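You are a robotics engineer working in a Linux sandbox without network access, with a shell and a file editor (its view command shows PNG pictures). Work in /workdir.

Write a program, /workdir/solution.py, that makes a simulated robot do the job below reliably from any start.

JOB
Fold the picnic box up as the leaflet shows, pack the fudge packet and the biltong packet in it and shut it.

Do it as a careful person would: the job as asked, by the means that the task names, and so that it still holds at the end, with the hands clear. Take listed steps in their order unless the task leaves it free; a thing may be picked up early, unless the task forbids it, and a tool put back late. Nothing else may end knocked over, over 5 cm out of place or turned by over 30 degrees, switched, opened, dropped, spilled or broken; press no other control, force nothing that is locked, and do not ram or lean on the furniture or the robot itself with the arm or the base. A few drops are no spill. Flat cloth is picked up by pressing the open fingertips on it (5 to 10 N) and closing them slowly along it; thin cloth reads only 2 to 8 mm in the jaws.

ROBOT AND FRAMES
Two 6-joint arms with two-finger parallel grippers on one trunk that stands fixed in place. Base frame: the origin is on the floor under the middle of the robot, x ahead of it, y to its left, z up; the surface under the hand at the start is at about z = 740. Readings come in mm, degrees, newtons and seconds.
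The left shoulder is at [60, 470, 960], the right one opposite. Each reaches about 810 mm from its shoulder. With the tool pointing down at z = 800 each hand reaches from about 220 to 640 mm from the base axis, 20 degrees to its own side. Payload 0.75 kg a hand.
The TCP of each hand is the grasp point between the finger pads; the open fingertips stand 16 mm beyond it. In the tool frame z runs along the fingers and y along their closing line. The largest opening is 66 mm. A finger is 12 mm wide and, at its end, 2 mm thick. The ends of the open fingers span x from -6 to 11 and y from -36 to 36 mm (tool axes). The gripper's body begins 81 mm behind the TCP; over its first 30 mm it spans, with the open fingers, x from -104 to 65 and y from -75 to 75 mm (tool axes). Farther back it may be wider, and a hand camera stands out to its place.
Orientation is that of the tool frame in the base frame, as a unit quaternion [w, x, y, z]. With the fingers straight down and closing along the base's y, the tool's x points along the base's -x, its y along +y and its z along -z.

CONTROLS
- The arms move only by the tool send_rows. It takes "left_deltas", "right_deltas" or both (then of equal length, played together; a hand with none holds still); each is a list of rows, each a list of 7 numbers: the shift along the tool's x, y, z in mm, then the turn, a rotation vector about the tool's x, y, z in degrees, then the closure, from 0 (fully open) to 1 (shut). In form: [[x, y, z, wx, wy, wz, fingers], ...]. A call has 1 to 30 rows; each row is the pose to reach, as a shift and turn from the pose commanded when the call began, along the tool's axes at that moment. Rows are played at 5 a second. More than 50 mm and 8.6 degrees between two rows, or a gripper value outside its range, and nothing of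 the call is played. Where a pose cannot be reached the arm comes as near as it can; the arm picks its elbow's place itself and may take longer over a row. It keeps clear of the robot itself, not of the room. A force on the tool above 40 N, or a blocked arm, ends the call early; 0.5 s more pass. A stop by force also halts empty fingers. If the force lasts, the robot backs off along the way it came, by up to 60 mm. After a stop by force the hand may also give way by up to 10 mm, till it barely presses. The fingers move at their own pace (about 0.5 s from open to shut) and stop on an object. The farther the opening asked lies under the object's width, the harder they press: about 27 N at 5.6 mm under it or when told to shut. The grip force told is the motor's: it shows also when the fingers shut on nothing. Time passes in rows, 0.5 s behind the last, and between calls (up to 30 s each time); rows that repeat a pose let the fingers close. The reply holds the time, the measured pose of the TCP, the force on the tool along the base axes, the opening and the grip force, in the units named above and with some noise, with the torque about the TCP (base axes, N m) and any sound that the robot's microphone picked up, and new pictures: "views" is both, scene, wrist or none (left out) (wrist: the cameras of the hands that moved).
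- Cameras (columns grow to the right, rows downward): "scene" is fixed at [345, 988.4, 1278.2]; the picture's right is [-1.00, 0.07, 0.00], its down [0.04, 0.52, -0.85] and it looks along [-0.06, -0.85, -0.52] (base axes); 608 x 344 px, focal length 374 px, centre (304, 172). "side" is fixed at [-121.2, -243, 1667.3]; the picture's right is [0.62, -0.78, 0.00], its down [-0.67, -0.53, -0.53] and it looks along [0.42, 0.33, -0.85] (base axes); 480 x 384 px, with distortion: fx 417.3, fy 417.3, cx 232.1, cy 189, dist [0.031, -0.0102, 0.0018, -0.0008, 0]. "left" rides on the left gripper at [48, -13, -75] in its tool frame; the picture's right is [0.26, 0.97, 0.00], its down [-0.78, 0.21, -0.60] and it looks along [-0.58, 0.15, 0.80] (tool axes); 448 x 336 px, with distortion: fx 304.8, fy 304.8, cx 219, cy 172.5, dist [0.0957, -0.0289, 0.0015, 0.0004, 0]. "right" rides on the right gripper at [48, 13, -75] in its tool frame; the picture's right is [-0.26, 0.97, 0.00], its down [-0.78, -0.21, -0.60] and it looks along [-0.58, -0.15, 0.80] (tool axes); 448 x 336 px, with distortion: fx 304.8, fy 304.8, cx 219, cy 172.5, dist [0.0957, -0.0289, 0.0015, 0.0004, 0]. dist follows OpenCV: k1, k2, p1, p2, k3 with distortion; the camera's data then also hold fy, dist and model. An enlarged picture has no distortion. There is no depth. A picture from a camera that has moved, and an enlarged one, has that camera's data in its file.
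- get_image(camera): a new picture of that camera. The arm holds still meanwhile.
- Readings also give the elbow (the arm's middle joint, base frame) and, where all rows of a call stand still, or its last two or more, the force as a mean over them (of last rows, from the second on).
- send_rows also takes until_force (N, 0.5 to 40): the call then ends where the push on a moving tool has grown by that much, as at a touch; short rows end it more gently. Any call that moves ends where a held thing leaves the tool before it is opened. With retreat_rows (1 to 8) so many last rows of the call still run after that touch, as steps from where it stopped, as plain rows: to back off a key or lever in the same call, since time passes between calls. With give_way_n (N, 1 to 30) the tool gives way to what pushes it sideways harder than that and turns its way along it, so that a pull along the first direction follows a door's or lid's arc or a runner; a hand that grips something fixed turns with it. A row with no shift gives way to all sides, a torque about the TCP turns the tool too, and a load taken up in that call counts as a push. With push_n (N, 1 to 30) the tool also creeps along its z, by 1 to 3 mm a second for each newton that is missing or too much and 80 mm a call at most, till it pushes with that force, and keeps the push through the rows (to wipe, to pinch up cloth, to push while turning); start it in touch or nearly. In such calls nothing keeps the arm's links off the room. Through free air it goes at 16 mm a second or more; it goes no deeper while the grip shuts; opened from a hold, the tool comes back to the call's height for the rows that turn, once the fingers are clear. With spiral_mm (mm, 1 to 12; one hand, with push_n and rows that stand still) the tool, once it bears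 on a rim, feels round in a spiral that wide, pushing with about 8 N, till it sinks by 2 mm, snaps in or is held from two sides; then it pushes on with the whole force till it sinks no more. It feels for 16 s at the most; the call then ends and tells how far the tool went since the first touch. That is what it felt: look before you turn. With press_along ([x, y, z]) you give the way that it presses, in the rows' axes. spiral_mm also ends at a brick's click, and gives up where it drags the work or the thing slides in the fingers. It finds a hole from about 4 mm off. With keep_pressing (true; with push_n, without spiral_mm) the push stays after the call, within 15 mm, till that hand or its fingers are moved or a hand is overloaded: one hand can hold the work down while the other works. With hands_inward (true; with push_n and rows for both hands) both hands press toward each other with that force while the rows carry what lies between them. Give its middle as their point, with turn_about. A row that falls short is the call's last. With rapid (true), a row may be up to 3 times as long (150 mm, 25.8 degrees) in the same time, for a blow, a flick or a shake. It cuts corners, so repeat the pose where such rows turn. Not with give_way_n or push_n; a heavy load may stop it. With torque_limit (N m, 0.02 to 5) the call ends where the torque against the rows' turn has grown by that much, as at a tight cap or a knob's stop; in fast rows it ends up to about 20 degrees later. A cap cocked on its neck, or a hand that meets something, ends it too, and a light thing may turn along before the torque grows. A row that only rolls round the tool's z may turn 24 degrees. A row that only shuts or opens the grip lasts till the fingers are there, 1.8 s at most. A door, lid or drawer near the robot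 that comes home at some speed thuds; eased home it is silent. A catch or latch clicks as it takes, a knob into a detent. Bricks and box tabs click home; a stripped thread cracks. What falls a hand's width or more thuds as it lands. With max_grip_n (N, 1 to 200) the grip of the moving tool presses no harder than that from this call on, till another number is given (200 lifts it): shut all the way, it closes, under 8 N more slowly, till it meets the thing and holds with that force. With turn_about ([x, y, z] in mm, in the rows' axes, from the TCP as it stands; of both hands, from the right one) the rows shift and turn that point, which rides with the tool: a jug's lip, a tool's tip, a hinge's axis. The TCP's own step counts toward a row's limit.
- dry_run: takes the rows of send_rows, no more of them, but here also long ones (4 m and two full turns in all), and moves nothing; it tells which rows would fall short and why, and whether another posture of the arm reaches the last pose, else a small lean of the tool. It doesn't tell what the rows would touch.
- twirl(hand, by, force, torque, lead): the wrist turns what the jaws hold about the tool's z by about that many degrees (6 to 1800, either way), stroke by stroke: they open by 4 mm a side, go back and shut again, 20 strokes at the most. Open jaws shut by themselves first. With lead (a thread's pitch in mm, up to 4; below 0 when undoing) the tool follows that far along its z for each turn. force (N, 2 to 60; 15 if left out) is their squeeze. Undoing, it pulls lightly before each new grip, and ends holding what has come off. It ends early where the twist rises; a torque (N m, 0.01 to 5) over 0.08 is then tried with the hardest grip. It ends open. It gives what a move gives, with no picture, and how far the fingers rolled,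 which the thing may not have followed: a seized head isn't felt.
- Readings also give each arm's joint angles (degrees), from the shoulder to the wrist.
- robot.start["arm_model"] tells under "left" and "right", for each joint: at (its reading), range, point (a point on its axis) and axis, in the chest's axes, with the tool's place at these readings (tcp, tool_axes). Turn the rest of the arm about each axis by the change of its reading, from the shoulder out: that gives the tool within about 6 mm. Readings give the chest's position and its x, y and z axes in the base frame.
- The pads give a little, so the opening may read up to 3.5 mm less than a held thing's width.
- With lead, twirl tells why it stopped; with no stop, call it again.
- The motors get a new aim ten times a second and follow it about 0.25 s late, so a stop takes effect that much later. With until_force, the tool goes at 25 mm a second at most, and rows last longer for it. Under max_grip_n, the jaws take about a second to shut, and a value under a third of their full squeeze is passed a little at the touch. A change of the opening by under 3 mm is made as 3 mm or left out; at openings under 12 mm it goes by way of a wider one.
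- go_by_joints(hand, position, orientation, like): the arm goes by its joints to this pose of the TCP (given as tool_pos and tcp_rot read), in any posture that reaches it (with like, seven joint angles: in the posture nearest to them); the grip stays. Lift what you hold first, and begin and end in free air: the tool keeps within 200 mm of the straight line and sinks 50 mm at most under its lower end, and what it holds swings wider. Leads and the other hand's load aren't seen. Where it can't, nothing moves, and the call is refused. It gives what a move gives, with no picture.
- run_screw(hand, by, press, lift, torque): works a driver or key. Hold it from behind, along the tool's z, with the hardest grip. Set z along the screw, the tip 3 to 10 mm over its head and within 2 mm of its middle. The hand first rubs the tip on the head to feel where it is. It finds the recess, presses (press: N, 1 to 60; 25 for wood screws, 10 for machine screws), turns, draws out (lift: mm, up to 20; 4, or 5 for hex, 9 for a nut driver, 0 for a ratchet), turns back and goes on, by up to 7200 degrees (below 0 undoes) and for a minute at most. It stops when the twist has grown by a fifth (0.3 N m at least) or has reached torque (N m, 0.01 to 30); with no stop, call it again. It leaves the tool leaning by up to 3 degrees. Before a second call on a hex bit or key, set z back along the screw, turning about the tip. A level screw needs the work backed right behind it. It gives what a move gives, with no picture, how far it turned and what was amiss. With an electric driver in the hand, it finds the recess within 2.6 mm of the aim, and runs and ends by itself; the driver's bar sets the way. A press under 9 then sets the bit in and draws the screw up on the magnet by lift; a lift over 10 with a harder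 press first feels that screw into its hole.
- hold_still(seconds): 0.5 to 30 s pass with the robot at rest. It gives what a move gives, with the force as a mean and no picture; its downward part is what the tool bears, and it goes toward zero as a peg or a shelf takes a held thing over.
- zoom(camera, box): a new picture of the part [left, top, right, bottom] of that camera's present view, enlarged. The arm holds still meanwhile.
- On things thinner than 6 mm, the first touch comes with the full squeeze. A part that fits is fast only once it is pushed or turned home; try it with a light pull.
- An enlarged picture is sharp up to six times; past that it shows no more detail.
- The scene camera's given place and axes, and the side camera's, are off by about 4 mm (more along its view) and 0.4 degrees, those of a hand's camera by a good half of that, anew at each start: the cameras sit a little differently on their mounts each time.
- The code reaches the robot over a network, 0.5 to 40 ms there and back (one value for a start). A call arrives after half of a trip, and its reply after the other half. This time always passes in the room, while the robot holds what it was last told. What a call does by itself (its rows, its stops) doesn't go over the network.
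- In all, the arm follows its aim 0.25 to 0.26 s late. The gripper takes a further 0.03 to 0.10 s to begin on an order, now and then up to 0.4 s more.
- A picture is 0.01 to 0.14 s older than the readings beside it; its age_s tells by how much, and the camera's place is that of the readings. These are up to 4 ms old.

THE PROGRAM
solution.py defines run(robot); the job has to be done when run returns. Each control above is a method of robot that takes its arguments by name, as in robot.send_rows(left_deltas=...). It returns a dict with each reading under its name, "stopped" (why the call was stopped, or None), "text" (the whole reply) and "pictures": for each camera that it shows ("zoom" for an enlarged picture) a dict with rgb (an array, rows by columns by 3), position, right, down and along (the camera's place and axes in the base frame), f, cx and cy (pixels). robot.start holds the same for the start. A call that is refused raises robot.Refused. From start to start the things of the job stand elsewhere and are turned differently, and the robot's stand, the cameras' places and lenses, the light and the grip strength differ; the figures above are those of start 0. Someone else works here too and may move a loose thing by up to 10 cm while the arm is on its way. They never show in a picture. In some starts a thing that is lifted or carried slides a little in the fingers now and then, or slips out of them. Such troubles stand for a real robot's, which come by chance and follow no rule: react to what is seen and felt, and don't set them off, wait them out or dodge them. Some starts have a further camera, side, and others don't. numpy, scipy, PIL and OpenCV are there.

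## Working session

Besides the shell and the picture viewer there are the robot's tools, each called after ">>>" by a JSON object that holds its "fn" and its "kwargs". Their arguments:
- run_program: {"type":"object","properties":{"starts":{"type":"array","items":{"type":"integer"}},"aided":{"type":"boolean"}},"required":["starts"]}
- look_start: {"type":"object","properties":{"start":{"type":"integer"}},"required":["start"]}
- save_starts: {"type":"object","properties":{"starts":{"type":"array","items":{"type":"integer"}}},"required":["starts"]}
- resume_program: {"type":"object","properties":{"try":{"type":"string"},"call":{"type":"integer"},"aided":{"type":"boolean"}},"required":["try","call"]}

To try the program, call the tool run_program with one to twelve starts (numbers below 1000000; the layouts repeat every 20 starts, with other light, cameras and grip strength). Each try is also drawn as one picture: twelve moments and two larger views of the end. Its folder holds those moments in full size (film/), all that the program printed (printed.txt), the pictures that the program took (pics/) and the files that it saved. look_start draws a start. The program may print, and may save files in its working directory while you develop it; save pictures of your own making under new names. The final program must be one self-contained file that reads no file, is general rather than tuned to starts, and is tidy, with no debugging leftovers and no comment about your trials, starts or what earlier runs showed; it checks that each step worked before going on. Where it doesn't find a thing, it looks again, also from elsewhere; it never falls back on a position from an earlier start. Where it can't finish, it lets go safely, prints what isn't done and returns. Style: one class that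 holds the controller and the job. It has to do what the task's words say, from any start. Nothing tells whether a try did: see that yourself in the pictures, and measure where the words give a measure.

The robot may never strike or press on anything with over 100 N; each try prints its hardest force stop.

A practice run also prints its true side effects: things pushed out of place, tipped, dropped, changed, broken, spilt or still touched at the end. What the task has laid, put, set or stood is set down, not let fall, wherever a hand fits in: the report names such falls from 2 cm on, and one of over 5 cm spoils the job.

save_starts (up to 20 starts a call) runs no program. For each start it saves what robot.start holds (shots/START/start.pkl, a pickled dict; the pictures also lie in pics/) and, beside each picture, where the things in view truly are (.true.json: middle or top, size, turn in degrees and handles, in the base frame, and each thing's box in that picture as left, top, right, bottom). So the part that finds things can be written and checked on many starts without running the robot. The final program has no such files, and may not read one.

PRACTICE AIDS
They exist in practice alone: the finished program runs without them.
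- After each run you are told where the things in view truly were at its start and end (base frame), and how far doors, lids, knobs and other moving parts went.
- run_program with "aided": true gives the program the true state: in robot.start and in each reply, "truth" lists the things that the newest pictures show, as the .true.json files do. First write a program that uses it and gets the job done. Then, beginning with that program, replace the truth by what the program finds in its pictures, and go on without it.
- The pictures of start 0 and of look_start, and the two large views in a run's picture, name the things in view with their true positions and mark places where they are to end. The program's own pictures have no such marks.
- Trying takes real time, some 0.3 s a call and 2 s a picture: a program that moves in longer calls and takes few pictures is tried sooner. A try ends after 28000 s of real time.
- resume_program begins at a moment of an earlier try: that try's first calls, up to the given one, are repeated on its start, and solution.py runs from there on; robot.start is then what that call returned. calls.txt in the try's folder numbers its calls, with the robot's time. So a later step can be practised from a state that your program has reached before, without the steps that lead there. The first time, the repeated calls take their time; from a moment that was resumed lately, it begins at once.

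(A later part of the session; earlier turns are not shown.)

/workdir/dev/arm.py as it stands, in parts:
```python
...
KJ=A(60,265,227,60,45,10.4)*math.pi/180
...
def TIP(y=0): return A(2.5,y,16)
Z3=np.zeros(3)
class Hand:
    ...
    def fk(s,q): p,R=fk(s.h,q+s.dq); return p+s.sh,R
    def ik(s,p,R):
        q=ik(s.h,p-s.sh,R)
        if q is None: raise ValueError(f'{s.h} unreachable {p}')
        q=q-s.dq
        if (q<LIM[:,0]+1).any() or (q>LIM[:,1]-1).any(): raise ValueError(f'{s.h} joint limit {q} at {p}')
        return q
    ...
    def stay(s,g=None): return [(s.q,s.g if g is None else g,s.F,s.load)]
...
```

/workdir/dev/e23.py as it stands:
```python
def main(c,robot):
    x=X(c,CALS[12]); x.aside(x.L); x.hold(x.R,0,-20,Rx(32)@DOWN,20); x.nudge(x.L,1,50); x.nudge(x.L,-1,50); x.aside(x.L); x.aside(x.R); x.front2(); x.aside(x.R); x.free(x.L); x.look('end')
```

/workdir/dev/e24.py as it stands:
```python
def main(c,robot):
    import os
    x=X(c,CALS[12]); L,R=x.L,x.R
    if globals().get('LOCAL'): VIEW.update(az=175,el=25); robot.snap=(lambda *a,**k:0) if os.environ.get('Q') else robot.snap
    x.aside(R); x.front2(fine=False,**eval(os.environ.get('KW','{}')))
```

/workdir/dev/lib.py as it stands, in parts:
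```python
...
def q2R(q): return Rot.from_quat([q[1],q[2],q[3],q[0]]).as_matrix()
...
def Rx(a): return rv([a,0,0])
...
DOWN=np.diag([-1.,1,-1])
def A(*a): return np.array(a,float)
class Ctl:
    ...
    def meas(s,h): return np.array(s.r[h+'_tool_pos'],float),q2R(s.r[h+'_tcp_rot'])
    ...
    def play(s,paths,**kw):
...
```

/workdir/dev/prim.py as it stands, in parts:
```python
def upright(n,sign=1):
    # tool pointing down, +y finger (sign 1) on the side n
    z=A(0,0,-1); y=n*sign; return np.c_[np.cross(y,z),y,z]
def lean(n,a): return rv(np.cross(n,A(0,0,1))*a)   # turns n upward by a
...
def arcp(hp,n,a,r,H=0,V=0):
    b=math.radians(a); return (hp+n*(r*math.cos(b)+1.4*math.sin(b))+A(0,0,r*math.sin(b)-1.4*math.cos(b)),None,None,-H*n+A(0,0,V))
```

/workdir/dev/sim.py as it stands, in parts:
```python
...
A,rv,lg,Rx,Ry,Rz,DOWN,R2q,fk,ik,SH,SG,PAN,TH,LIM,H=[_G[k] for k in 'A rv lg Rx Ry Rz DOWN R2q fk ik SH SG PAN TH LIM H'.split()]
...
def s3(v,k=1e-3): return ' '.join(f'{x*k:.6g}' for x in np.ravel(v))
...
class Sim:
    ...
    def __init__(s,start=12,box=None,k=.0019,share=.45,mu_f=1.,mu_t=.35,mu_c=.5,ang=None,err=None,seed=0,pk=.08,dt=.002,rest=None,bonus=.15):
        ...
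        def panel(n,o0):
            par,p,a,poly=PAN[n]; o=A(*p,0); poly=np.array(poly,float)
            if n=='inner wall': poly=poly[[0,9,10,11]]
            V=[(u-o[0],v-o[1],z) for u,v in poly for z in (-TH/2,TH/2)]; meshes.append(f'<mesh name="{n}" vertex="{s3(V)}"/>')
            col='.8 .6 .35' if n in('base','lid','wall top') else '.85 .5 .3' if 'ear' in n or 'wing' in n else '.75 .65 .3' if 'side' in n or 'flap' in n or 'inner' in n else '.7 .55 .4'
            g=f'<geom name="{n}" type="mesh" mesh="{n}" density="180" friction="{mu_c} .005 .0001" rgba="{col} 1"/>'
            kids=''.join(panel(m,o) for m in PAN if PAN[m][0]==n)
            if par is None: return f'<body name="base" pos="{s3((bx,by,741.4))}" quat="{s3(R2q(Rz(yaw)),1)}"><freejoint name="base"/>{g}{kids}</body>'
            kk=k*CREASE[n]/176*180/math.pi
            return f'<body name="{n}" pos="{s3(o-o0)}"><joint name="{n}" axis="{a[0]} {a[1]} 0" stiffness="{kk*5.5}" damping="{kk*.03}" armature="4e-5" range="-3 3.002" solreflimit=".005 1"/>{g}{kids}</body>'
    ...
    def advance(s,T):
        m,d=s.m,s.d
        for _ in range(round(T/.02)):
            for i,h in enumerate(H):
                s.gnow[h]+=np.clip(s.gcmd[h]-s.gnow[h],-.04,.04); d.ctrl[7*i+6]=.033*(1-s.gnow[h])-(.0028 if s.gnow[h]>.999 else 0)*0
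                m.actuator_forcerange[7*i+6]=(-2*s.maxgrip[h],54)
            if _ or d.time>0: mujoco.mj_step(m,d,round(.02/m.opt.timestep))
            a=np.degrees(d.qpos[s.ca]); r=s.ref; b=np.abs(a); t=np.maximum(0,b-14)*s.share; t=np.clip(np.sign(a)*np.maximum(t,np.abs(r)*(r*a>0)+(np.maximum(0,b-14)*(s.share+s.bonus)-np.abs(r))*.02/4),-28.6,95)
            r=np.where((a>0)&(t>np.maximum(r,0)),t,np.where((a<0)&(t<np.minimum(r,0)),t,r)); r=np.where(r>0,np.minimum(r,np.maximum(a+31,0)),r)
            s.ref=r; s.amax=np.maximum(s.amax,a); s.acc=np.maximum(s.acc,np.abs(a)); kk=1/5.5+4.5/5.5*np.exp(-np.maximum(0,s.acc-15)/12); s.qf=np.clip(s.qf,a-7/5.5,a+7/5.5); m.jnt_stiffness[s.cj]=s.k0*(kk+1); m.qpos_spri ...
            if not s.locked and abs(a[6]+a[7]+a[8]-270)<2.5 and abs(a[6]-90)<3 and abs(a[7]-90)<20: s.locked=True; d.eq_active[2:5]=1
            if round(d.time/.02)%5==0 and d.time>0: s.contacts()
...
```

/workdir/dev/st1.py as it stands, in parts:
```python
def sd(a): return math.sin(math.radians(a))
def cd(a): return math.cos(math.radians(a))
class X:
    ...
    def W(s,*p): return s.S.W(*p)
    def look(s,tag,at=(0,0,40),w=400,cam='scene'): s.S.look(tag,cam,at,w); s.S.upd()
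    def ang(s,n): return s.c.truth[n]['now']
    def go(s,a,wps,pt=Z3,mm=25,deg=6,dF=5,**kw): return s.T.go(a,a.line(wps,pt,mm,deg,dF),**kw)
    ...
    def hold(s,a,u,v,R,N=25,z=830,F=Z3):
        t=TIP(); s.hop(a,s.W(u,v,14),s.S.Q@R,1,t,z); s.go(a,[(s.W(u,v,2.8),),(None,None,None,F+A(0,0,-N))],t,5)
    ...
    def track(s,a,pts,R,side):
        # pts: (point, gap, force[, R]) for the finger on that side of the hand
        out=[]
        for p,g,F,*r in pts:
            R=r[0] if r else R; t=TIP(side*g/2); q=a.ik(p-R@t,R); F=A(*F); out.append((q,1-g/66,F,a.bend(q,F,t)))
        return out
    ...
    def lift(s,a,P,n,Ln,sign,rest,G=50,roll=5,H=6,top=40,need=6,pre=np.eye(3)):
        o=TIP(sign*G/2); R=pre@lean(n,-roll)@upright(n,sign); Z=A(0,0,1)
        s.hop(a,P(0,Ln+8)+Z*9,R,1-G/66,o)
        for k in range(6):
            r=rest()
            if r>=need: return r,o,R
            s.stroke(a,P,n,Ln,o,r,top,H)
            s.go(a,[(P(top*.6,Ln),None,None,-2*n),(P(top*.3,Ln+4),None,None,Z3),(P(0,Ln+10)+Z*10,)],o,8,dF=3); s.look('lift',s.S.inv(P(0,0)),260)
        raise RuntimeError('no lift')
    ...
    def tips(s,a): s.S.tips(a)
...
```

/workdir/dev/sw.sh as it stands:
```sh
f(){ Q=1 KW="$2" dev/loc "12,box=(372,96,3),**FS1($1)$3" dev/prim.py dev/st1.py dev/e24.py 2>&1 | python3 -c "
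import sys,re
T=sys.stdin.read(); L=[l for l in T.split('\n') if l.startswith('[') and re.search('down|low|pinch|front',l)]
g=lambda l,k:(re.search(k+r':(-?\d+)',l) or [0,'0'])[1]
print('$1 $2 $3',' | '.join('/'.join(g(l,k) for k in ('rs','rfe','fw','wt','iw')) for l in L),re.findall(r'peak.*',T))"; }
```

View /workdir/dev/m.png

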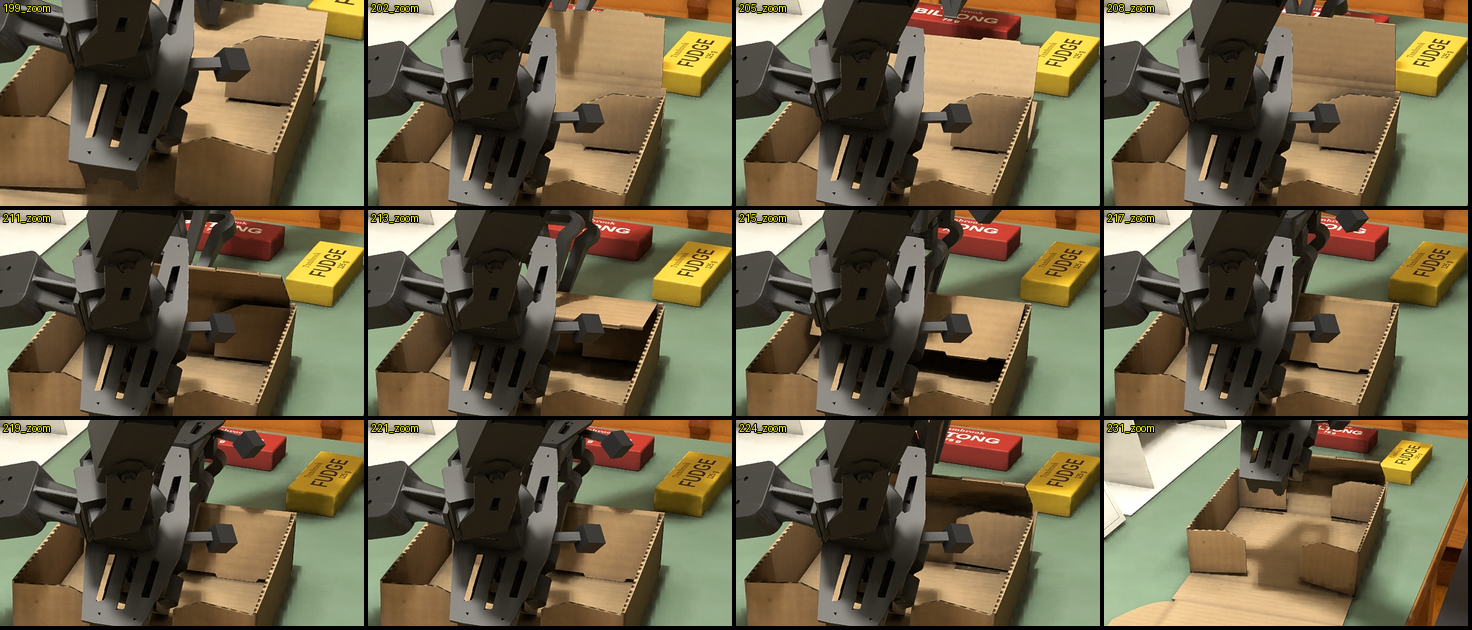

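```bash
cd /workdir; python3 - <<'E'
import pickle,cv2,numpy as np
L=pickle.load(open('runs/037_start12/log.pkl','rb')); c0=L[0]['call0']
for i,r in enumerate(L):
    if 175<=i+c0<=188:
        print(i+c0,r.get('time'),r.get('g'),r.get('right_finger_gap'),r.get('right_grasp_force'),[k for k in r if k not in L[1] ], [(t['name'][11:],t['now']) for t in r.get('truth',[]) or [] if t['name'][11:] in('front wall','wall top','inner wall')])
print(L[185-c0]['text'][:900])
for t in L[186-c0]['truth']:
    if 'inner' in t['name'] or t['name']=='picnic box': print(t)
I=[cv2.imread(f'runs/037_start12/pics/{n}_zoom.png') for n in (217,221)]
cv2.imwrite('dev/m.png',np.hstack([cv2.resize(i[60:300,250:560],None,fx=2.5,fy=2.5,interpolation=cv2.INTER_CUBIC) for i in I]))
E
```

```text
175 298.8 {'left': 1, 'right': 0.2451564419950818} 50.6 0.5 ["right joints allow a turn about the tool's z of"] [('wall top', 35.5), ('inner wall', 13.4), ('front wall', 90.7)]
176 None None None None ['5.24 times; it has an f, cx and cy of its own'] [('wall top', 35.5), ('inner wall', 13.4), ('front wall', 90.7)]
177 300.4 {'left': 1, 'right': 0.2598985004957689} 48.2 0.9 ["right joints allow a turn about the tool's z of"] [('wall top', 76.5), ('inner wall', 12.3), ('front wall', 90.0)]
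178 None None None None ['5.24 times; it has an f, cx and cy of its own'] [('wall top', 76.5), ('inner wall', 12.3), ('front wall', 90.0)]
179 301.8 {'left': 1, 'right': 0.45118877950682323} 29.7 7.9 ["right joints allow a turn about the tool's z of"] [('wall top', 86.4), ('inner wall', 44.6), ('front wall', 90.6)]
180 None None None None ['5.24 times; it has an f, cx and cy of its own'] [('wall top', 86.4), ('inner wall', 44.6), ('front wall', 90.6)]
181 302.9 {'left': 1, 'right': 0.7424242424242424} 19.4 9.9 ["right joints allow a turn about the tool's z of"] [('wall top', 90.4), ('inner wall', 65.0), ('front wall', 90.5)]
182 None None None None ['5.24 times; it has an f, cx and cy of its own'] [('wall top', 90.4), ('inner wall', 65.0), ('front wall', 90.5)]
183 305.0 {'left': 1, 'right': 0.6666666666666667} 21.3 23.7 ["right joints allow a turn about the tool's z of"] [('inner wall', 65.2), ('front wall', 88.9), ('wall top', 95.3)]
184 None None None None ['5.24 times; it has an f, cx and cy of its own'] [('inner wall', 65.2), ('front wall', 88.9), ('wall top', 95.2)]
185 306.3 {'left': 1, 'right': 1} 20.9 23.5 ['left_mean force', 'right_mean force', "right joints allow a turn about the tool's z of"] [('inner wall', 66.5), ('front wall', 88.9), ('wall top', 94.3)]
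186 None None None None ['5.24 times; it has an f, cx and cy of its own'] [('inner wall', 66.5), ('front wall', 88.9), ('wall top', 94.3)]
187 307.5 {'left': 1, 'right': 0.6} 26.4 1.3 ['left_mean force', 'right_mean force', "right joints allow a turn about the tool's z of"] [('inner wall', 65.8), ('front wall', 88.9), ('wall top', 94.7)]
188 309.0 {'left': 1, 'right': 0.6} 26.0 0.0 ["right joints allow a turn about the tool's z of"] [('inner wall', 35.9), ('wall top', 53.3), ('front wall', 50.8)]
time: 306.3
left_tool_pos: [377.4, 114.9, 759.3]
left_tcp_rot: [0.028, -0.036, 0.951, -0.307]
left_force: [-3.0, 2.6, 32.6]
left_mean force: [-3.75, 3.64, 31.96]
left_ft_torque: [-0.19, 0.16, -0.03]
left_finger_gap: 0.0
left_grasp_force: 21.2
left_joint angles: [38.3, 35.0, 0.0, 111.7, 76.9, 24.9, -27.1]
left_elbow: [233.0, 333.1, 1172.0]
right_tool_pos: [378.7, 22.3, 775.0]
right_tcp_rot: [0.023, -0.004, 0.999, 0.027]
right_force: [-0.4, -1.4, 10.2]
right_mean force: [-0.24, -1.17, 9.48]
right_ft_torque: [0.24, 0.08, -0.11]
right_finger_gap: 20.9
right_grasp_force: 23.5
right_joint angles: [57.3, 58.4, 0.0, 49.5, -0.5, 68.1, 57.0]
right_elbow: [215.1, -229.1, 1066.2]
right joints allow a turn about the tool's z of: [110.0, -230.0]
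chest position: [-0.4, -0.1, 960.0]
chest axes: [[1.0, 0.0, 0.0006], [0.0, 1.0, 0.0001], [-0.0006, -0.0001, 1.0]]
{'name': 'picnic box', 'centre': [374.0, 95.0, 741.0], 'size': [173.0, 183.0, 3.0], 'yaw': 4.0, 'tilt': 0, 'foot_top_z': [740.0, 743.0]}
{'name': 'picnic box inner wall', 'centre': [380.0, 19.0, 770.0], 'handles': [[379.0, 25.0, 753.0]], 'moves': 'turns', 'axis': [-1.0, -0.08, 0.0], 'pivot': [380.0, 9.0, 794.0], 'now': 66.5, 'shut_open': [90.0, 0.0]}
```

View /workdir/dev/m.png

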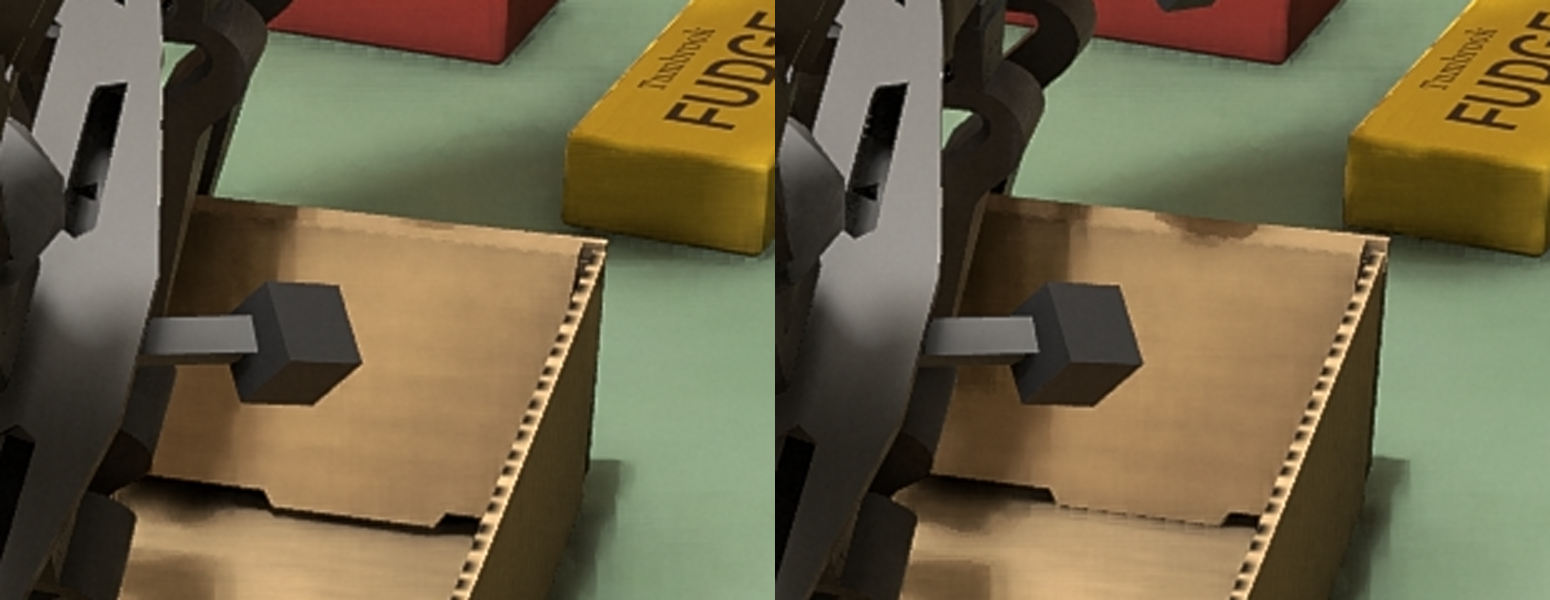

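```bash
cd /workdir; python3 - <<'E'
s=open('dev/sim.py').read()
s=s.replace("""            kids=''.join(panel(m,o) for m in PAN if PAN[m][0]==n)
""","""            def extra(nm,P):
                meshes.append(f'<mesh name="{nm}" vertex="{s3([(u-o[0],v-o[1],z) for u,v in P for z in (-TH/2,TH/2)])}"/>')
                return f'<geom name="{nm}" type="mesh" mesh="{nm}" density="180" friction="{mu_c} .005 .0001" rgba="{col} 1"/>'
            rect=lambda a,b,c,d:[(a,c),(b,c),(b,d),(a,d)]
            if n=='inner wall':
                for j in (1,5): g+=extra(f'tab{j}',np.array(PAN[n][3],float)[j:j+4])
            if n=='base':
                for j,r in enumerate(((-86.5,86.5,-91.5,-87.5),(-86.5,-67,-87.5,-83),(-29,29,-87.5,-83),(67,86.5,-87.5,-83))): g+=extra(f'base{j}',rect(*r))
            kids=''.join(panel(m,o) for m in PAN if PAN[m][0]==n)
""")
s=s.replace("""            if n=='inner wall': poly=poly[[0,9,10,11]]
""","""            if n=='inner wall': poly=poly[[0,9,10,11]]
            if n=='base': poly[:2,1]=-83
""")
s=s.replace("if not s.locked and abs","if 0 and not s.locked and abs")
open('dev/sim.py','w').write(s)
E
dev/loc "12,box=(372,96,3),**FS1(86,98)" dev/prim.py dev/st1.py dev/e24.py | cut -c1-200
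python3 - <<'E'
import pickle,glob,numpy as np
for run in ('032_start12','037_start12'):
    L=pickle.load(open(f'/workdir/runs/{run}/log.pkl','rb')); c0=L[0].get('call0',0); prev={}
    for i,r in enumerate(L):
        if 'g' in r and 'hands' in r:
            for h in r['hands']:
                w=66*(1-r['g'][h]); d=r[h+'_finger_gap']-w
                if abs(d)>2.: print(run,i+c0,h,round(prev.get(h,0),1),'->',round(w,1),r[h+'_finger_gap'],r[h+'_grasp_force'])
                prev[h]=w
E
```

```text
   stroke from -0.0 to 42: off -8.9 gf 1.2 tip [  -1.7 -166.    80.8]
[13] lift t=20.68 rs:86 ls:86 rbe:95 lbe:95 rfe:98 lfe:98 fw:13 wt:1 iw:1 [372.0, 96.6, 741.3] 3.0 0
[16] 72 t=25.28 rs:86 ls:86 rbe:95 lbe:95 rfe:98 lfe:98 fw:70 wt:4 iw:3 [372.0, 96.7, 741.3] 3.0 0
[19] rest t=27.88 rs:86 ls:86 rbe:95 lbe:95 rfe:98 lfe:98 fw:31 wt:1 iw:1 [372.0, 96.7, 741.3] 3.0 0
[22] up t=32.08 rs:86 ls:86 rbe:95 lbe:95 rfe:98 lfe:98 fw:87 wt:4 iw:4 [372.0, 96.8, 741.3] 3.0 0
[24] down t=33.58 rs:86 ls:86 rbe:95 lbe:95 rfe:98 lfe:98 fw:91 wt:40 iw:9 [372.0, 96.9, 741.3] 3.0 0
[26] down t=34.68 rs:87 ls:87 rbe:95 lbe:95 rfe:99 lfe:99 fw:90 wt:76 iw:11 [372.0, 96.9, 741.3] 3.0 0
[28] down t=35.78 rs:89 ls:89 rbe:95 lbe:95 rfe:94 lfe:94 fw:91 wt:83 iw:37 [372.0, 97.0, 741.3] 3.1 0
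[30] down t=36.88 rs:89 ls:89 rbe:95 lbe:95 rfe:93 lfe:93 fw:91 wt:83 iw:73 [372.0, 97.1, 741.3] 3.1 0
[32] low t=38.38 rs:89 ls:89 rbe:95 lbe:95 rfe:91 lfe:91 fw:89 wt:87 iw:73 [372.0, 97.2, 741.3] 3.1 0

[34] pinch t=39.68 rs:90 ls:90 rbe:95 lbe:95 rfe:90 lfe:90 fw:90 wt:93 iw:87 [372.0, 97.4, 741.3] 3.1 0
    right +y [  2.5 -84.   19.5] -y [  2.5 -92.6  19.5] F [-5.1 -7.9 10.2] T [130.7 -83.1  -5. ] gap 8.6 gf 27.0 dq [ 0.1  0.8  0.2  0.1 -0.5  0.2]
[37] front t=42.08 rs:89 ls:89 rbe:95 lbe:95 rfe:90 lfe:90 fw:89 wt:91 iw:88 [372.1, 97.5, 741.3] 3.1 0
8.4s real, 42s sim, peak 36 {}
near {}
032_start12 73 left 66.0 -> 0 7.0 26.8
032_start12 83 left 66.0 -> 0 7.5 12.7
032_start12 102 right 66.0 -> 0 8.4 15.9
032_start12 112 right 66.0 -> 0 7.5 14.9
037_start12 157 right 50.0 -> 50.0 52.1 5.1
037_start12 179 right 48.8 -> 36.2 29.7 7.9
037_start12 181 right 36.2 -> 17.0 19.4 9.9
037_start12 185 right 22.0 -> 0 20.9 23.5
```

```bash
cd /workdir; . dev/sw.sh; for p in ",mu_f=1.5,mu_c=.5" ",mu_f=1.5,mu_c=.8" ",mu_f=2,mu_c=.5" ",mu_f=1,mu_c=1"; do f 86,98 "{}" $p & if (( ++i % 2 == 0 )); then wait; fi; done; wait
```

```text
86,98 {} ,mu_f=1.5,mu_c=.8 86/98/91/41/9 | 86/98/91/72/14 | 87/95/91/69/50 | 88/93/91/71/84 | 88/93/91/76/79 | 88/92/91/70/105 | 86/90/54/41/55 ['peak 37 {}']
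86,98 {} ,mu_f=1.5,mu_c=.5 86/98/91/41/9 | 87/99/91/75/11 | 90/96/91/84/33 | 89/93/91/84/70 | 89/92/91/88/68 | 90/90/90/93/87 | 89/90/89/91/89 ['peak 38 {}']
86,98 {} ,mu_f=1,mu_c=1 86/98/91/40/9 | 86/98/91/72/13 | 87/95/91/70/52 | 88/93/91/71/86 | 88/91/89/78/82 | 89/90/90/84/97 | 89/90/89/84/96 ['peak 37 {}']
86,98 {} ,mu_f=2,mu_c=.5 86/98/91/41/9 | 86/100/91/75/12 | 89/96/91/82/37 | 88/93/91/77/78 | 88/93/91/80/72 | 89/91/90/78/103 | 88/90/89/72/106 ['peak 38 {}']
```

```bash
cd /workdir; cat > dev/st2.py <<'E'
class X(X):
    def front2(s,held=False,dv=0,dz=0,fine=True,roll=8,push=10):
        L,R=s.L,s.R; Q=s.S.Q; n=Q@A(0,-1,0); Z=A(0,0,1); U=upright(n,-1); lk=lambda t:s.look(t,(0,-100,40),300)
        if not held: s.hold(L,0,10,Rx(-35)@DOWN)
        P=lambda b,r:arcp(s.W(0,-91.5,1.4),n,b,r)[0]
        r0=s.lift(R,P,n,111,-1,lambda:s.ang('front wall')+(s.ang('wall top')+s.ang('inner wall'))/2,top=42,need=5,H=6,roll=15)[0]
        h0=s.W(0,-91.5+dv,1.4+dz); P=lambda b,r:arcp(h0,n,b,r)[0]; V=lambda a:lean(n,-a)@U; o=TIP(-25); e=P(r0,111)[2]-740; r1=111-.5*(e-3)
        s.go(R,[(P(0,121)+Z*3,V(28)),(P(0,r1)+Z*2,None,None,-2.5*n)],o,6)
        s.go(R,[(P(b,r),V(a),None,-2*n) for b,r,a in ((8,r1-4,30),(18,r1-8,35),(30,92,40),(45,88,45),(60,86,45),(72,86,45))],o,14); lk('72')
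        s.go(R,[(P(50,95),None,None,Z3),(P(30,110),),(P(20,142),)],o,20); s.T.go(R,R.stay(1)*2); lk('rest'); r0=s.ang('front wall'); h0=s.W(0,-91.5+dv,1.4+dz)
        fl=lambda b:P(b,111)-(n*cd(59)+Z*sd(59))*28 if b<59 else P(b,83+(b-59)*.3)
        s.go(R,[(fl(r0)+n*10,),(fl(r0),None,None,-2*n)],TIP(2),10)
        s.T.go(R,s.track(R,[(fl(b),float(np.clip((b-45)*1.4,0,50)),-2*n) for b in np.linspace(r0+5,88,9)],V(45),1)); lk('up')
        D=lambda v,z:h0-n*v+Z*z; pts=[]
        for vo,zo,vi,zi,H,V in ((-32,58,3,93,3,0),(-26,56,10,93,4,1),(-20,52,18,90,3,1),(-14,47,26,85,2,1),(-11,42,33,79,1,1),(-9,36,39,71,1,2),(-7,30,43,62,1,2),(-6,25,45,54,1,3),(-5,21,45,46,1,4),(-4,18,43,37,1,4),(-3,16,39,29,1,3),(-2,15,34,23,2,2),(-2,15,29,18,3,1),(-2,15,25,15.5,3,0)):
            pts.append((D(vo,zo),math.hypot(vi-vo,zi-zo),-H*n-Z*V,lean(n,-math.degrees(math.atan2(zi-zo,vi-vo)))@U))
        for i,j in ((0,5),(5,8),(8,11),(11,14)):
            s.T.go(R,s.track(R,pts[i:j],None,-1)); lk('down'); fine and s.tips(R)
        r=s.T.go(R,s.track(R,[(D(vo,15),g,-2*n) for vo,g in ((-2,22),(-2,17),(-1,12),(1,5),(3.4,0),(3.4,0))],U,-1)); lk('pinch'); fine and s.tips(R); s.hear(r)
        r=s.go(R,[(D(3.4,15),lean(n,roll)@U,None,-2*n-Z*push)],TIP(),deg=3); lk('low'); fine and s.tips(R); s.hear(r)
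        r=s.go(R,[(D(3.4,15),U,None,-2*n)],TIP(),deg=3); s.hear(r)
        r=s.T.go(R,R.stay(1-10/66)*3); lk('low'); fine and s.tips(R); s.hear(r)
        s.T.go(R,R.stay(.6)*2); s.go(R,[(None,None,None,Z3),(D(3.4,90),)],TIP()); lk('front')
    def hear(s,r):
        for k in r:
            if 'sound' in k or 'hear' in k: print('   ',k,r[k])
E
sed -i 's#dev/st1.py dev/e24.py#dev/st1.py dev/st2.py dev/e24.py#' dev/sw.sh; . dev/sw.sh; i=0; for p in ",mu_f=1.5,mu_c=.5" ",mu_f=1.5,mu_c=.8" ",mu_f=2,mu_c=.5" ",mu_f=1,mu_c=1" ",mu_f=1,mu_c=.3" ",mu_f=1,mu_c=.5"; do f 86,98 "{}" $p & if (( ++i % 2 == 0 )); then wait; fi; done; wait; python3 - <<'E'
import pickle,glob
ks=set()
for f in glob.glob('/workdir/runs/*/log.pkl'):
    for r in pickle.load(open(f,'rb')):
        ks|={k for k in r if 'times' not in k}
print(sorted(k[:50] for k in ks)[:120])
E
```

```text
86,98 {} ,mu_f=1.5,mu_c=.5 86/98/91/43/9 | 87/99/91/77/12 | 91/94/91/99/22 | 90/92/91/96/54 | 90/90/89/94/87 ['peak 35 {}']
86,98 {} ,mu_f=1.5,mu_c=.8 86/98/91/43/9 | 86/98/91/72/17 | 88/94/91/73/54 | 88/93/90/75/77 | 90/90/90/93/88 ['peak 34 {}']
86,98 {} ,mu_f=1,mu_c=1 86/98/91/42/9 | 86/98/91/72/16 | 87/94/91/71/56 | 88/93/90/74/79 | 90/90/89/94/87 ['peak 33 {}']
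86,98 {} ,mu_f=2,mu_c=.5 86/98/91/43/9 | 87/99/91/77/13 | 91/93/91/99/22 | 90/92/91/95/55 | 90/90/90/93/87 ['peak 35 {}']
86,98 {} ,mu_f=1,mu_c=.5 86/98/91/42/9 | 87/99/91/77/11 | 91/93/91/98/21 | 91/93/91/96/53 | 90/90/89/93/87 ['peak 34 {}']
86,98 {} ,mu_f=1,mu_c=.3 86/98/91/42/9 | 87/99/91/78/10 | 91/93/91/100/18 | 90/92/91/97/52 | 90/90/89/94/87 ['peak 35 {}']
['arm_model', 'call0', 'cams', 'chest axes', 'chest position', 'cmd', 'every row is in reach', 'g', 'hand', 'hands', 'left hand out of reach, approached as far as the a', 'left hand would fall short', "left joints allow a turn about the tool's z of", 'left_elbow', 'left_finger_gap', 'left_force', 'left_ft_torque', 'left_grasp_force', 'left_joint angles', 'left_mean force', 'left_tcp_rot', 'left_tool_pos', 'pictures', 'right hand out of reach, approached as far as the ', "right joints allow a turn about the tool's z of", 'right_elbow', 'right_finger_gap', 'right_force', 'right_ft_torque', 'right_grasp_force', 'right_joint angles', 'right_mean force', 'right_tcp_rot', 'right_tool_pos', 'stopped', 'stopped in row 1 (left hand)', 'stopped in row 2 (left hand)', 'stopped in row 3 (left hand)', 'stopped in row 3 (right hand)', 'stopped in row 5 (left hand)', 'stopped in row 6 (left hand)', 'stops so far', 'tag', 'taken', 'text', 'time', 'truth', 'two', 'wall']
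```

```bash
cd /workdir; python3 - <<'E'
s=open('dev/st2.py').read()
s=s.replace("""            if 'sound' in k or 'hear' in k: print('   ',k,r[k])""","""            if not k.startswith(('left','right','chest','time','stopped','text','pictures','truth')): print('   HEAR',k,r[k])""")
open('dev/st2.py','w').write(s)
E
dev/loc "12,box=(372,96,3),**FS1(86,98)" dev/prim.py dev/st1.py dev/st2.py dev/e24.py 2>&1 | tail -12 | cut -c1-200
```

```text
   stroke from -0.0 to 42: off -8.9 gf 1.2 tip [  -1.7 -166.    80.8]
[13] lift t=20.68 rs:86 ls:86 rbe:95 lbe:95 rfe:98 lfe:98 fw:13 wt:1 iw:1 [372.0, 96.6, 741.3] 3.0 0
[16] 72 t=25.28 rs:86 ls:86 rbe:95 lbe:95 rfe:98 lfe:98 fw:70 wt:4 iw:3 [372.0, 96.7, 741.3] 3.0 0
[19] rest t=27.88 rs:86 ls:86 rbe:95 lbe:95 rfe:98 lfe:98 fw:31 wt:1 iw:1 [372.0, 96.7, 741.3] 3.0 0
[22] up t=32.08 rs:86 ls:86 rbe:95 lbe:95 rfe:98 lfe:98 fw:87 wt:4 iw:4 [372.0, 96.8, 741.3] 3.0 0
[24] down t=33.58 rs:86 ls:86 rbe:95 lbe:95 rfe:98 lfe:98 fw:91 wt:42 iw:9 [372.0, 96.9, 741.3] 3.0 0
[26] down t=34.68 rs:87 ls:87 rbe:95 lbe:95 rfe:99 lfe:99 fw:91 wt:77 iw:11 [372.0, 96.9, 741.3] 3.0 0
[28] down t=35.78 rs:91 ls:91 rbe:95 lbe:95 rfe:93 lfe:93 fw:91 wt:98 iw:21 [372.0, 96.9, 741.3] 3.1 0
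[30] down t=36.88 rs:91 ls:91 rbe:95 lbe:95 rfe:93 lfe:93 fw:91 wt:96 iw:53 [372.0, 97.1, 741.3] 3.1 0
[32] pinch t=38.58 rs:90 ls:90 rbe:95 lbe:95 rfe:90 lfe:90 fw:89 wt:93 iw:87 [372.0, 97.4, 741.3] 3.0 0
6.8s real, 39s sim, peak 34 {}
near {'left rail|right rail': (10, 29)}
```

```bash
cd /workdir; python3 - <<'E'
s=open('dev/st2.py').read()
s=s.replace("roll=8,push=10","roll=0,push=10").replace("s.hold(L,0,10,","s.hold(L,0,25,")
open('dev/st2.py','w').write(s)
E
dev/loc "12,box=(372,96,3),**FS1(86,98)" dev/prim.py dev/st1.py dev/st2.py dev/e24.py 2>&1 | cut -c1-200 | grep -v "^\[[12]" ;  dev/rs 032_start12 127 dev/arm.py dev/prim.py dev/st1.py dev/st2.py dev/e23.py
```

```text
   stroke from -0.0 to 42: off -15.1 gf 0 tip [  -8.3 -159.8   80.8]
[30] down t=36.88 rs:91 ls:91 rbe:95 lbe:95 rfe:93 lfe:93 fw:91 wt:97 iw:53 [372.2, 97.8, 741.3] 3.1 0
[32] pinch t=38.58 rs:90 ls:90 rbe:95 lbe:95 rfe:90 lfe:90 fw:89 wt:94 iw:86 [372.2, 98.1, 741.3] 3.1 0
[34] low t=39.48 rs:90 ls:90 rbe:95 lbe:95 rfe:90 lfe:90 fw:89 wt:94 iw:86 [372.1, 98.2, 741.3] 3.1 0
[37] low t=41.48 rs:90 ls:90 rbe:95 lbe:95 rfe:90 lfe:90 fw:89 wt:92 iw:87 [372.1, 98.6, 741.3] 3.0 0
[40] front t=43.88 rs:90 ls:90 rbe:95 lbe:95 rfe:90 lfe:90 fw:89 wt:92 iw:87 [372.1, 98.7, 741.3] 3.0 0
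11.5s real, 44s sim, peak 34 {}
near {}
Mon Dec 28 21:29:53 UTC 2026
```

>>> {"fn": "resume_program", "kwargs": {"try": "032_start12", "call": 127, "aided": true}}

```text
start 12: the program ran to its end; ended at 303 s after 54 calls; force stops 0; side effects: picnic is still touched; picnic front is still touched; picnic inner is still touched; picture: runs/038_start12/film.png
truly, at the start (base frame, mm): picnic box middle [375.0, 124.0, 741.0], turned 8.0 degrees; fudge packet middle [304.0, -193.0, 751.0], turned -94.0 degrees; picnic box inside top [375.0, 126.0, 743.0], turned 8.0 degrees; biltong packet middle [424.0, -258.0, 751.0], turned 177.0 degrees; picnic box left side middle [263.0, 109.0, 741.0], turned to 0.0 degrees (shut 90.0, open 0.0); picnic box front wall middle [391.0, 7.0, 741.0], turned to -0.0 degrees (shut 90.0, open 0.0); picnic box left front ear middle [279.0, -7.0, 741.0], turned to -0.0 degrees (shut 90.0, open 0.0); picnic box wall top middle [395.0, -22.0, 741.0], turned to -0.0 degrees (shut 90.0, open 0.0); picnic box inner wall middle [399.0, -52.0, 741.0], turned to -0.0 degrees (shut 90.0, open 0.0); picnic box right side middle [487.0, 140.0, 741.0], turned to 0.0 degrees (shut 90.0, open 0.0); picnic box back wall middle [359.0, 242.0, 741.0], turned to -0.0 degrees (shut 90.0, open 0.0); picnic box right front ear middle [503.0, 23.0, 741.0], turned to -0.0 degrees (shut 90.0, open 0.0); picnic box left back ear middle [247.0, 225.0, 741.0], turned to 0.0 degrees (shut 90.0, open 0.0); picnic box right back ear middle [471.0, 256.0, 741.0], turned to 0.0 degrees (shut 90.0, open 0.0); picnic box lid middle [344.0, 354.0, 741.0], turned to 0.0 degrees (shut 90.0, open 0.0); soap mould leaflet middle [676.0, -126.0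, 873.0], turned 90.0 degrees
truly, at the end (base frame, mm): picnic box middle [374.0, 95.0, 741.0], turned 4.0 degrees; fudge packet middle [304.0, -193.0, 751.0], turned -94.0 degrees; picnic box inside top [374.0, 97.0, 743.0], turned 4.0 degrees; biltong packet middle [424.0, -258.0, 751.0], turned 177.0 degrees; picnic box inner wall middle [379.0, 22.0, 771.0], turned to 69.7 degrees (shut 90.0, open 0.0); picnic box front wall middle [381.0, 4.0, 768.0], turned to 90.5 degrees (shut 90.0, open 0.0); picnic box wall top middle [381.0, 8.0, 795.0], turned to 85.4 degrees (shut 90.0, open 0.0); picnic box right front ear middle [438.0, 13.0, 769.0], turned to 92.2 degrees (shut 90.0, open 0.0); picnic box left front ear middle [323.0, 4.0, 769.0], turned to 92.2 degrees (shut 90.0, open 0.0); picnic box left back ear middle [309.0, 172.0, 769.0], turned to 102.5 degrees (shut 90.0, open 0.0); picnic box right back ear middle [425.0, 183.0, 769.0], turned to 98.2 degrees (shut 90.0, open 0.0); picnic box back wall middle [365.0, 213.0, 742.0], turned to 0.0 degrees (shut 90.0, open 0.0); picnic box left side middle [287.0, 88.0, 768.0], turned to 88.9 degrees (shut 90.0, open 0.0); picnic box right side middle [461.0, 102.0, 768.0], turned to 88.9 degrees (shut 90.0, open 0.0); picnic box lid middle [356.0, 326.0, 742.0], turned to -0.0 degrees (shut 90.0, open 0.0); picnic box left lid wing middle [253.0, 321.0, 742.0], turned to 0.0 degrees (shut 90.0, open 0.0)
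truly, parts that move: picnic box left side turns from 90 (shut) to 0 (open) degrees: 0 at the start, 0 to 89.2 on the way, 88.9 at the end; picnic box front wall turns from 90 (shut) to 0 (open) degrees: -0 at the start, -0 to 90.7 on the way, 90.5 at the end; picnic box left front ear turns from 90 (shut) to 0 (open) degrees: -0 at the start, -0 to 98.3 on the way, 92.2 at the end; picnic box wall top turns from 90 (shut) to 0 (open) degrees: -0 at the start, -1.6 to 85.4 on the way, 85.4 at the end; picnic box inner wall turns from 90 (shut) to 0 (open) degrees: -0 at the start, -1.4 to 69.7 on the way, 69.7 at the end; picnic box right side turns from 90 (shut) to 0 (open) degrees: 0 at the start, 0 to 88.9 on the way, 88.9 at the end; picnic box back wall turns from 90 (shut) to 0 (open) degrees: -0 at the start, -0 to -0 on the way, 0 at the end; picnic box right front ear turns from 90 (shut) to 0 (open) degrees: -0 at the start, -0 to 97.9 on the way, 92.2 at the end
```

```bash
cd /workdir; dev/show 4 0.6 5
```

```text
[139] nudge t=247.0 ls:80 lfe:98 rs:87 rfe:98 lbe:102 rbe:98 [373.0, 96.0, 741.0] 5.0 0
[144] nudge t=252.7 ls:88 lfe:98 rs:87 rfe:98 lbe:102 rbe:98 [373.0, 96.0, 741.0] 5.0 0
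   stroke from 0.05 to 42: off -18.1 gf 0.0 tip [ -11.3 -156.8   77.3]
[160] lift t=277.2 ls:88 fw:5 lfe:98 wt:-2 iw:-1 rs:87 rfe:98 lbe:102 rbe:98 [373.0, 95.0, 741.0] 5.0 0
   stroke from 3.6999999999999997 to 42: off -8.5 gf 0.7 tip [  -1.8 -166.5   69. ]
[165] lift t=285.0 ls:88 fw:13 lfe:98 wt:1 iw:1 rs:87 rfe:98 lbe:102 rbe:98 [374.0, 95.0, 741.0] 4.0 0
[168] 72 t=289.6 ls:88 fw:68 lfe:98 wt:6 iw:5 rs:87 rfe:98 lbe:102 rbe:98 [374.0, 95.0, 741.0] 4.0 0
[171] rest t=292.5 ls:88 fw:30 lfe:98 wt:1 iw:1 rs:87 rfe:98 lbe:102 rbe:98 [374.0, 95.0, 741.0] 4.0 0
[174] up t=296.8 ls:88 fw:86 lfe:98 wt:4 iw:4 rs:87 rfe:98 lbe:102 rbe:98 [374.0, 95.0, 741.0] 4.0 0
[176] down t=298.9 ls:88 fw:91 lfe:98 wt:41 iw:13 rs:87 rfe:98 lbe:102 rbe:98 [374.0, 95.0, 741.0] 4.0 0
    right +y [ -2.1 -55.   82.4] -y [ -1.4 -99.4  44.6] F [-5.5 -5.1  3.9] T [11.8 -2.9  2. ] gap 58.3 gf 0.3 dq [-0.3 -0.   0.3 -0.1 -0.2  0. ]
[178] down t=300.0 ls:88 fw:91 lfe:98 wt:76 iw:14 rs:87 rfe:98 lbe:102 rbe:98 [374.0, 95.0, 741.0] 4.0 0
    right +y [ -2.1 -45.1  56.1] -y [ -1.5 -95.8  27.3] F [-4.2 -4.7  4.7] T [16.1  0.8  6. ] gap 58.3 gf 0.2 dq [-0.2 -0.   0.3 -0.  -0.4  0. ]
[180] down t=301.1 ls:88 fw:91 lfe:94 wt:79 iw:46 rs:88 rfe:94 lbe:102 rbe:98 [374.0, 95.0, 741.0] 4.0 0
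    right +y [  0.3 -50.5  33.6] -y [  0.5 -92.2  20.4] F [-2.5 -4.7  4.4] T [10.3  4.3  2. ] gap 43.8 gf 0.9 dq [ 0.   0.1  0.5 -0.4 -0.3  0. ]
STOPPED stopped in row 3 (right hand): the held thing left the tool; the commanded pose is now the measured one
Traceback (most recent call last):
  File "solution.py", line 526, in run
    try: main(c,robot)
         ~~~~^^^^^^^^^
  File "solution.py", line 521, in main
    x=X(c,CALS[12]); x.aside(x.L); x.hold(x.R,0,-20,Rx(32)@DOWN,20); x.nudge(x.L,1,50); x.nudge(x.L,-1,50); x.aside(x.L); x.aside(x.R); x.front2(); x.aside(x.R); x.free(x.L); x.look('end')
                                                                                                                                        ~~~~~~~~^^
  File "solution.py", line 511, in front2
    s.T.go(R,s.track(R,pts[i:j],None,-1)); lk('down'); fine and s.tips(R)
    ~~~~~~^^^^^^^^^^^^^^^^^^^^^^^^^^^^^^^
  File "solution.py", line 282, in go
    def go(s,a,path,**kw): return s.run(**{a.h[0].upper():path},**kw)
                                  ~~~~~^^^^^^^^^^^^^^^^^^^^^^^^^^^^^^
  File "solution.py", line 280, in run
    if r['stopped']: raise RuntimeError(r['stopped'])
                     ^^^^^^^^^^^^^^^^^^^^^^^^^^^^^^^^
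RuntimeError: stopped in row 3 (right hand): the held thing left the tool; the commanded pose is now the measured one
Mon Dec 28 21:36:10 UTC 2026
```

View /workdir/dev/m.png

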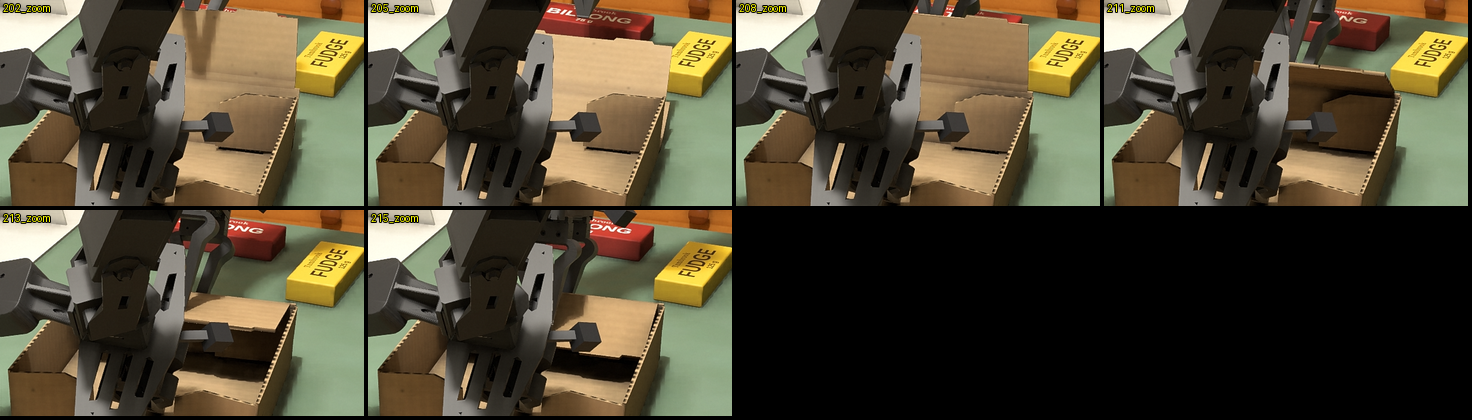

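```bash
cd /workdir; cat > dev/t.py <<'E'
for f in ('lib','kin','vis','arm'): exec(open(f'/workdir/dev/{f}.py').read())
np.set_printoptions(precision=2,suppress=True,linewidth=200)
import glob
for run in ('032_start12','037_start12')+tuple(sorted(x.split('/')[-1] for x in glob.glob('/workdir/runs/*start18'))[-2:]):
    L=pickle.load(open(f'/workdir/runs/{run}/log.pkl','rb'))
    for h in H:
        X,Y,Qs=[],[],[]
        for r in L[1:]:
            if 'cmd' in r and not r['stopped']:
                q=ik(h,A(*r[h+'_tool_pos']),q2R(r[h+'_tcp_rot'])); qc=ik(h,*r['cmd'][h])
                if q is None or qc is None: continue
                J=fk(h,q,True)[2].copy(); J[:3]/=1000; tau=-J.T@np.r_[r[h+'_force'],r[h+'_ft_torque']]
                X.append(tau/KJ); Y.append(qc-q); Qs.append(q)
        X,Y=np.array(X),np.array(Y)
        if len(X)<8: continue
        f=np.array([np.polyfit(X[:,j],Y[:,j],1) for j in range(6)]); res=Y-X*f[:,0]-f[:,1]
        print(run,h,len(X),'slope',f[:,0],'off',f[:,1],'sd',res.std(0),'sd1',(Y-X).std(0))
L=pickle.load(open(f'/workdir/runs/038_start12/log.pkl','rb')); print(L[-1]['text'][:700])
E
python3 dev/t.py
```

```text
032_start12 left 95 slope [0.63 1.15 1.02 0.77 0.41 0.41] off [ 0.07  0.15 -0.1   0.56 -0.16 -0.32] sd [0.21 0.36 0.23 0.53 0.25 0.45] sd1 [0.35 0.43 0.23 0.55 0.91 0.53]
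032_start12 right 95 slope [0.68 1.09 1.23 0.34 0.32 1.21] off [ 0.08 -0.68  0.35  0.91 -0.32 -0.55] sd [0.3  0.42 0.35 0.37 0.33 0.36] sd1 [0.51 0.45 0.46 0.62 1.45 0.37]
037_start12 left 53 slope [ 0.39  1.16  1.45 -0.2   0.46  2.15] off [ 0.1  -0.07 -0.13  0.53 -0.2  -0.25] sd [0.17 0.34 0.17 0.44 0.23 0.61] sd1 [0.27 0.41 0.37 0.83 0.9  0.75]
037_start12 right 53 slope [0.63 1.09 0.92 0.84 0.35 0.44] off [ 0.07 -0.42  0.28  0.77 -0.26 -0.55] sd [0.35 0.52 0.29 0.3  0.36 0.38] sd1 [0.42 0.53 0.3  0.32 1.09 0.4 ]
008_start18 left 19 slope [ 0.54 -0.14  0.55  0.73  0.07  0.82] off [-0.06 -0.67  0.38  0.26 -0.3  -0.1 ] sd [0.2  0.78 0.4  0.22 0.34 0.27] sd1 [0.27 0.79 0.43 0.22 1.32 0.27]
008_start18 right 19 slope [ 0.11  1.77  1.56 -0.41  0.23  1.59] off [ 0.16 -0.46  0.27  0.82 -0.38 -0.47] sd [0.09 0.33 0.14 0.29 0.13 0.38] sd1 [0.43 0.42 0.17 0.34 0.47 0.4 ]
025_start18 left 13 slope [0.82 1.38 0.79 1.48 0.3  0.13] off [ 0.1  -0.27  0.17  0.8  -0.08 -0.37] sd [0.32 0.63 0.38 0.86 0.42 0.72] sd1 [0.37 0.67 0.39 0.87 0.89 0.78]
025_start18 right 13 slope [-0.07  1.07  1.13  0.66  0.47  0.13] off [ 0.33 -0.23  0.39  0.79 -0.35 -0.97] sd [0.06 0.35 0.23 0.42 0.24 0.44] sd1 [0.44 0.36 0.27 0.51 0.55 0.49]
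time: 302.8
left_tool_pos: [376.1, 130.1, 759.9]
left_tcp_rot: [0.028, -0.034, 0.951, -0.307]
left_force: [-1.4, 2.5, 4.2]
left_ft_torque: [-0.03, 0.0, 0.0]
left_finger_gap: 0.0
left_grasp_force: 21.2
left_joint angles: [36.6, 33.8, 0.0, 114.2, 78.6, 25.6, -30.8]
left_elbow: [233.8, 341.0, 1176.0]
right_tool_pos: [378.1, 25.0, 775.4]
right_tcp_rot: [0.02, 0.002, 0.999, 0.026]
right_force: [2.8, 3.1, 4.4]
right_ft_torque: [-0.14, 0.11, 0.0]
right_finger_gap: 26.0
right_grasp_force: 3.6
right_joint angles: [57.4, 59.3, 0.0, 47.5, -0.3, 69.4, 57.7]
right_elbow: [215.9, -226.9, 1061.9]
right joints allow a turn about the tool's z of: [110.0, -230.0]
chest position: [-0.1, 0.1, 960.1]
chest axes:
```

```bash
cd /workdir; python3 - <<'E'
s=open('dev/lib.py').read()
old=s[s.index("            if r['stopped']:\n"):s.index("        return r\n    def line")]
new='''            if r['stopped']:
                print('STOPPED',r['stopped'][:90]); import re
                rest={h:paths[h][k+int((re.findall(r'row (\\d+)',r['stopped']) or [1])[0])-1:] if h in paths else [(*s.cmd[h],s.g[h])] for h in H}
                for h in H: s.cmd[h]=s.meas(h)
                if 'left the tool' in r['stopped']: return s.play(rest,**kw)
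                break
'''
s=s.replace(old,new); open('dev/lib.py','w').write(s)
E
dev/rs 032_start12 127 dev/arm.py dev/prim.py dev/st1.py dev/st2.py dev/e23.py
```

```text
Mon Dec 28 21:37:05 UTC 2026
```

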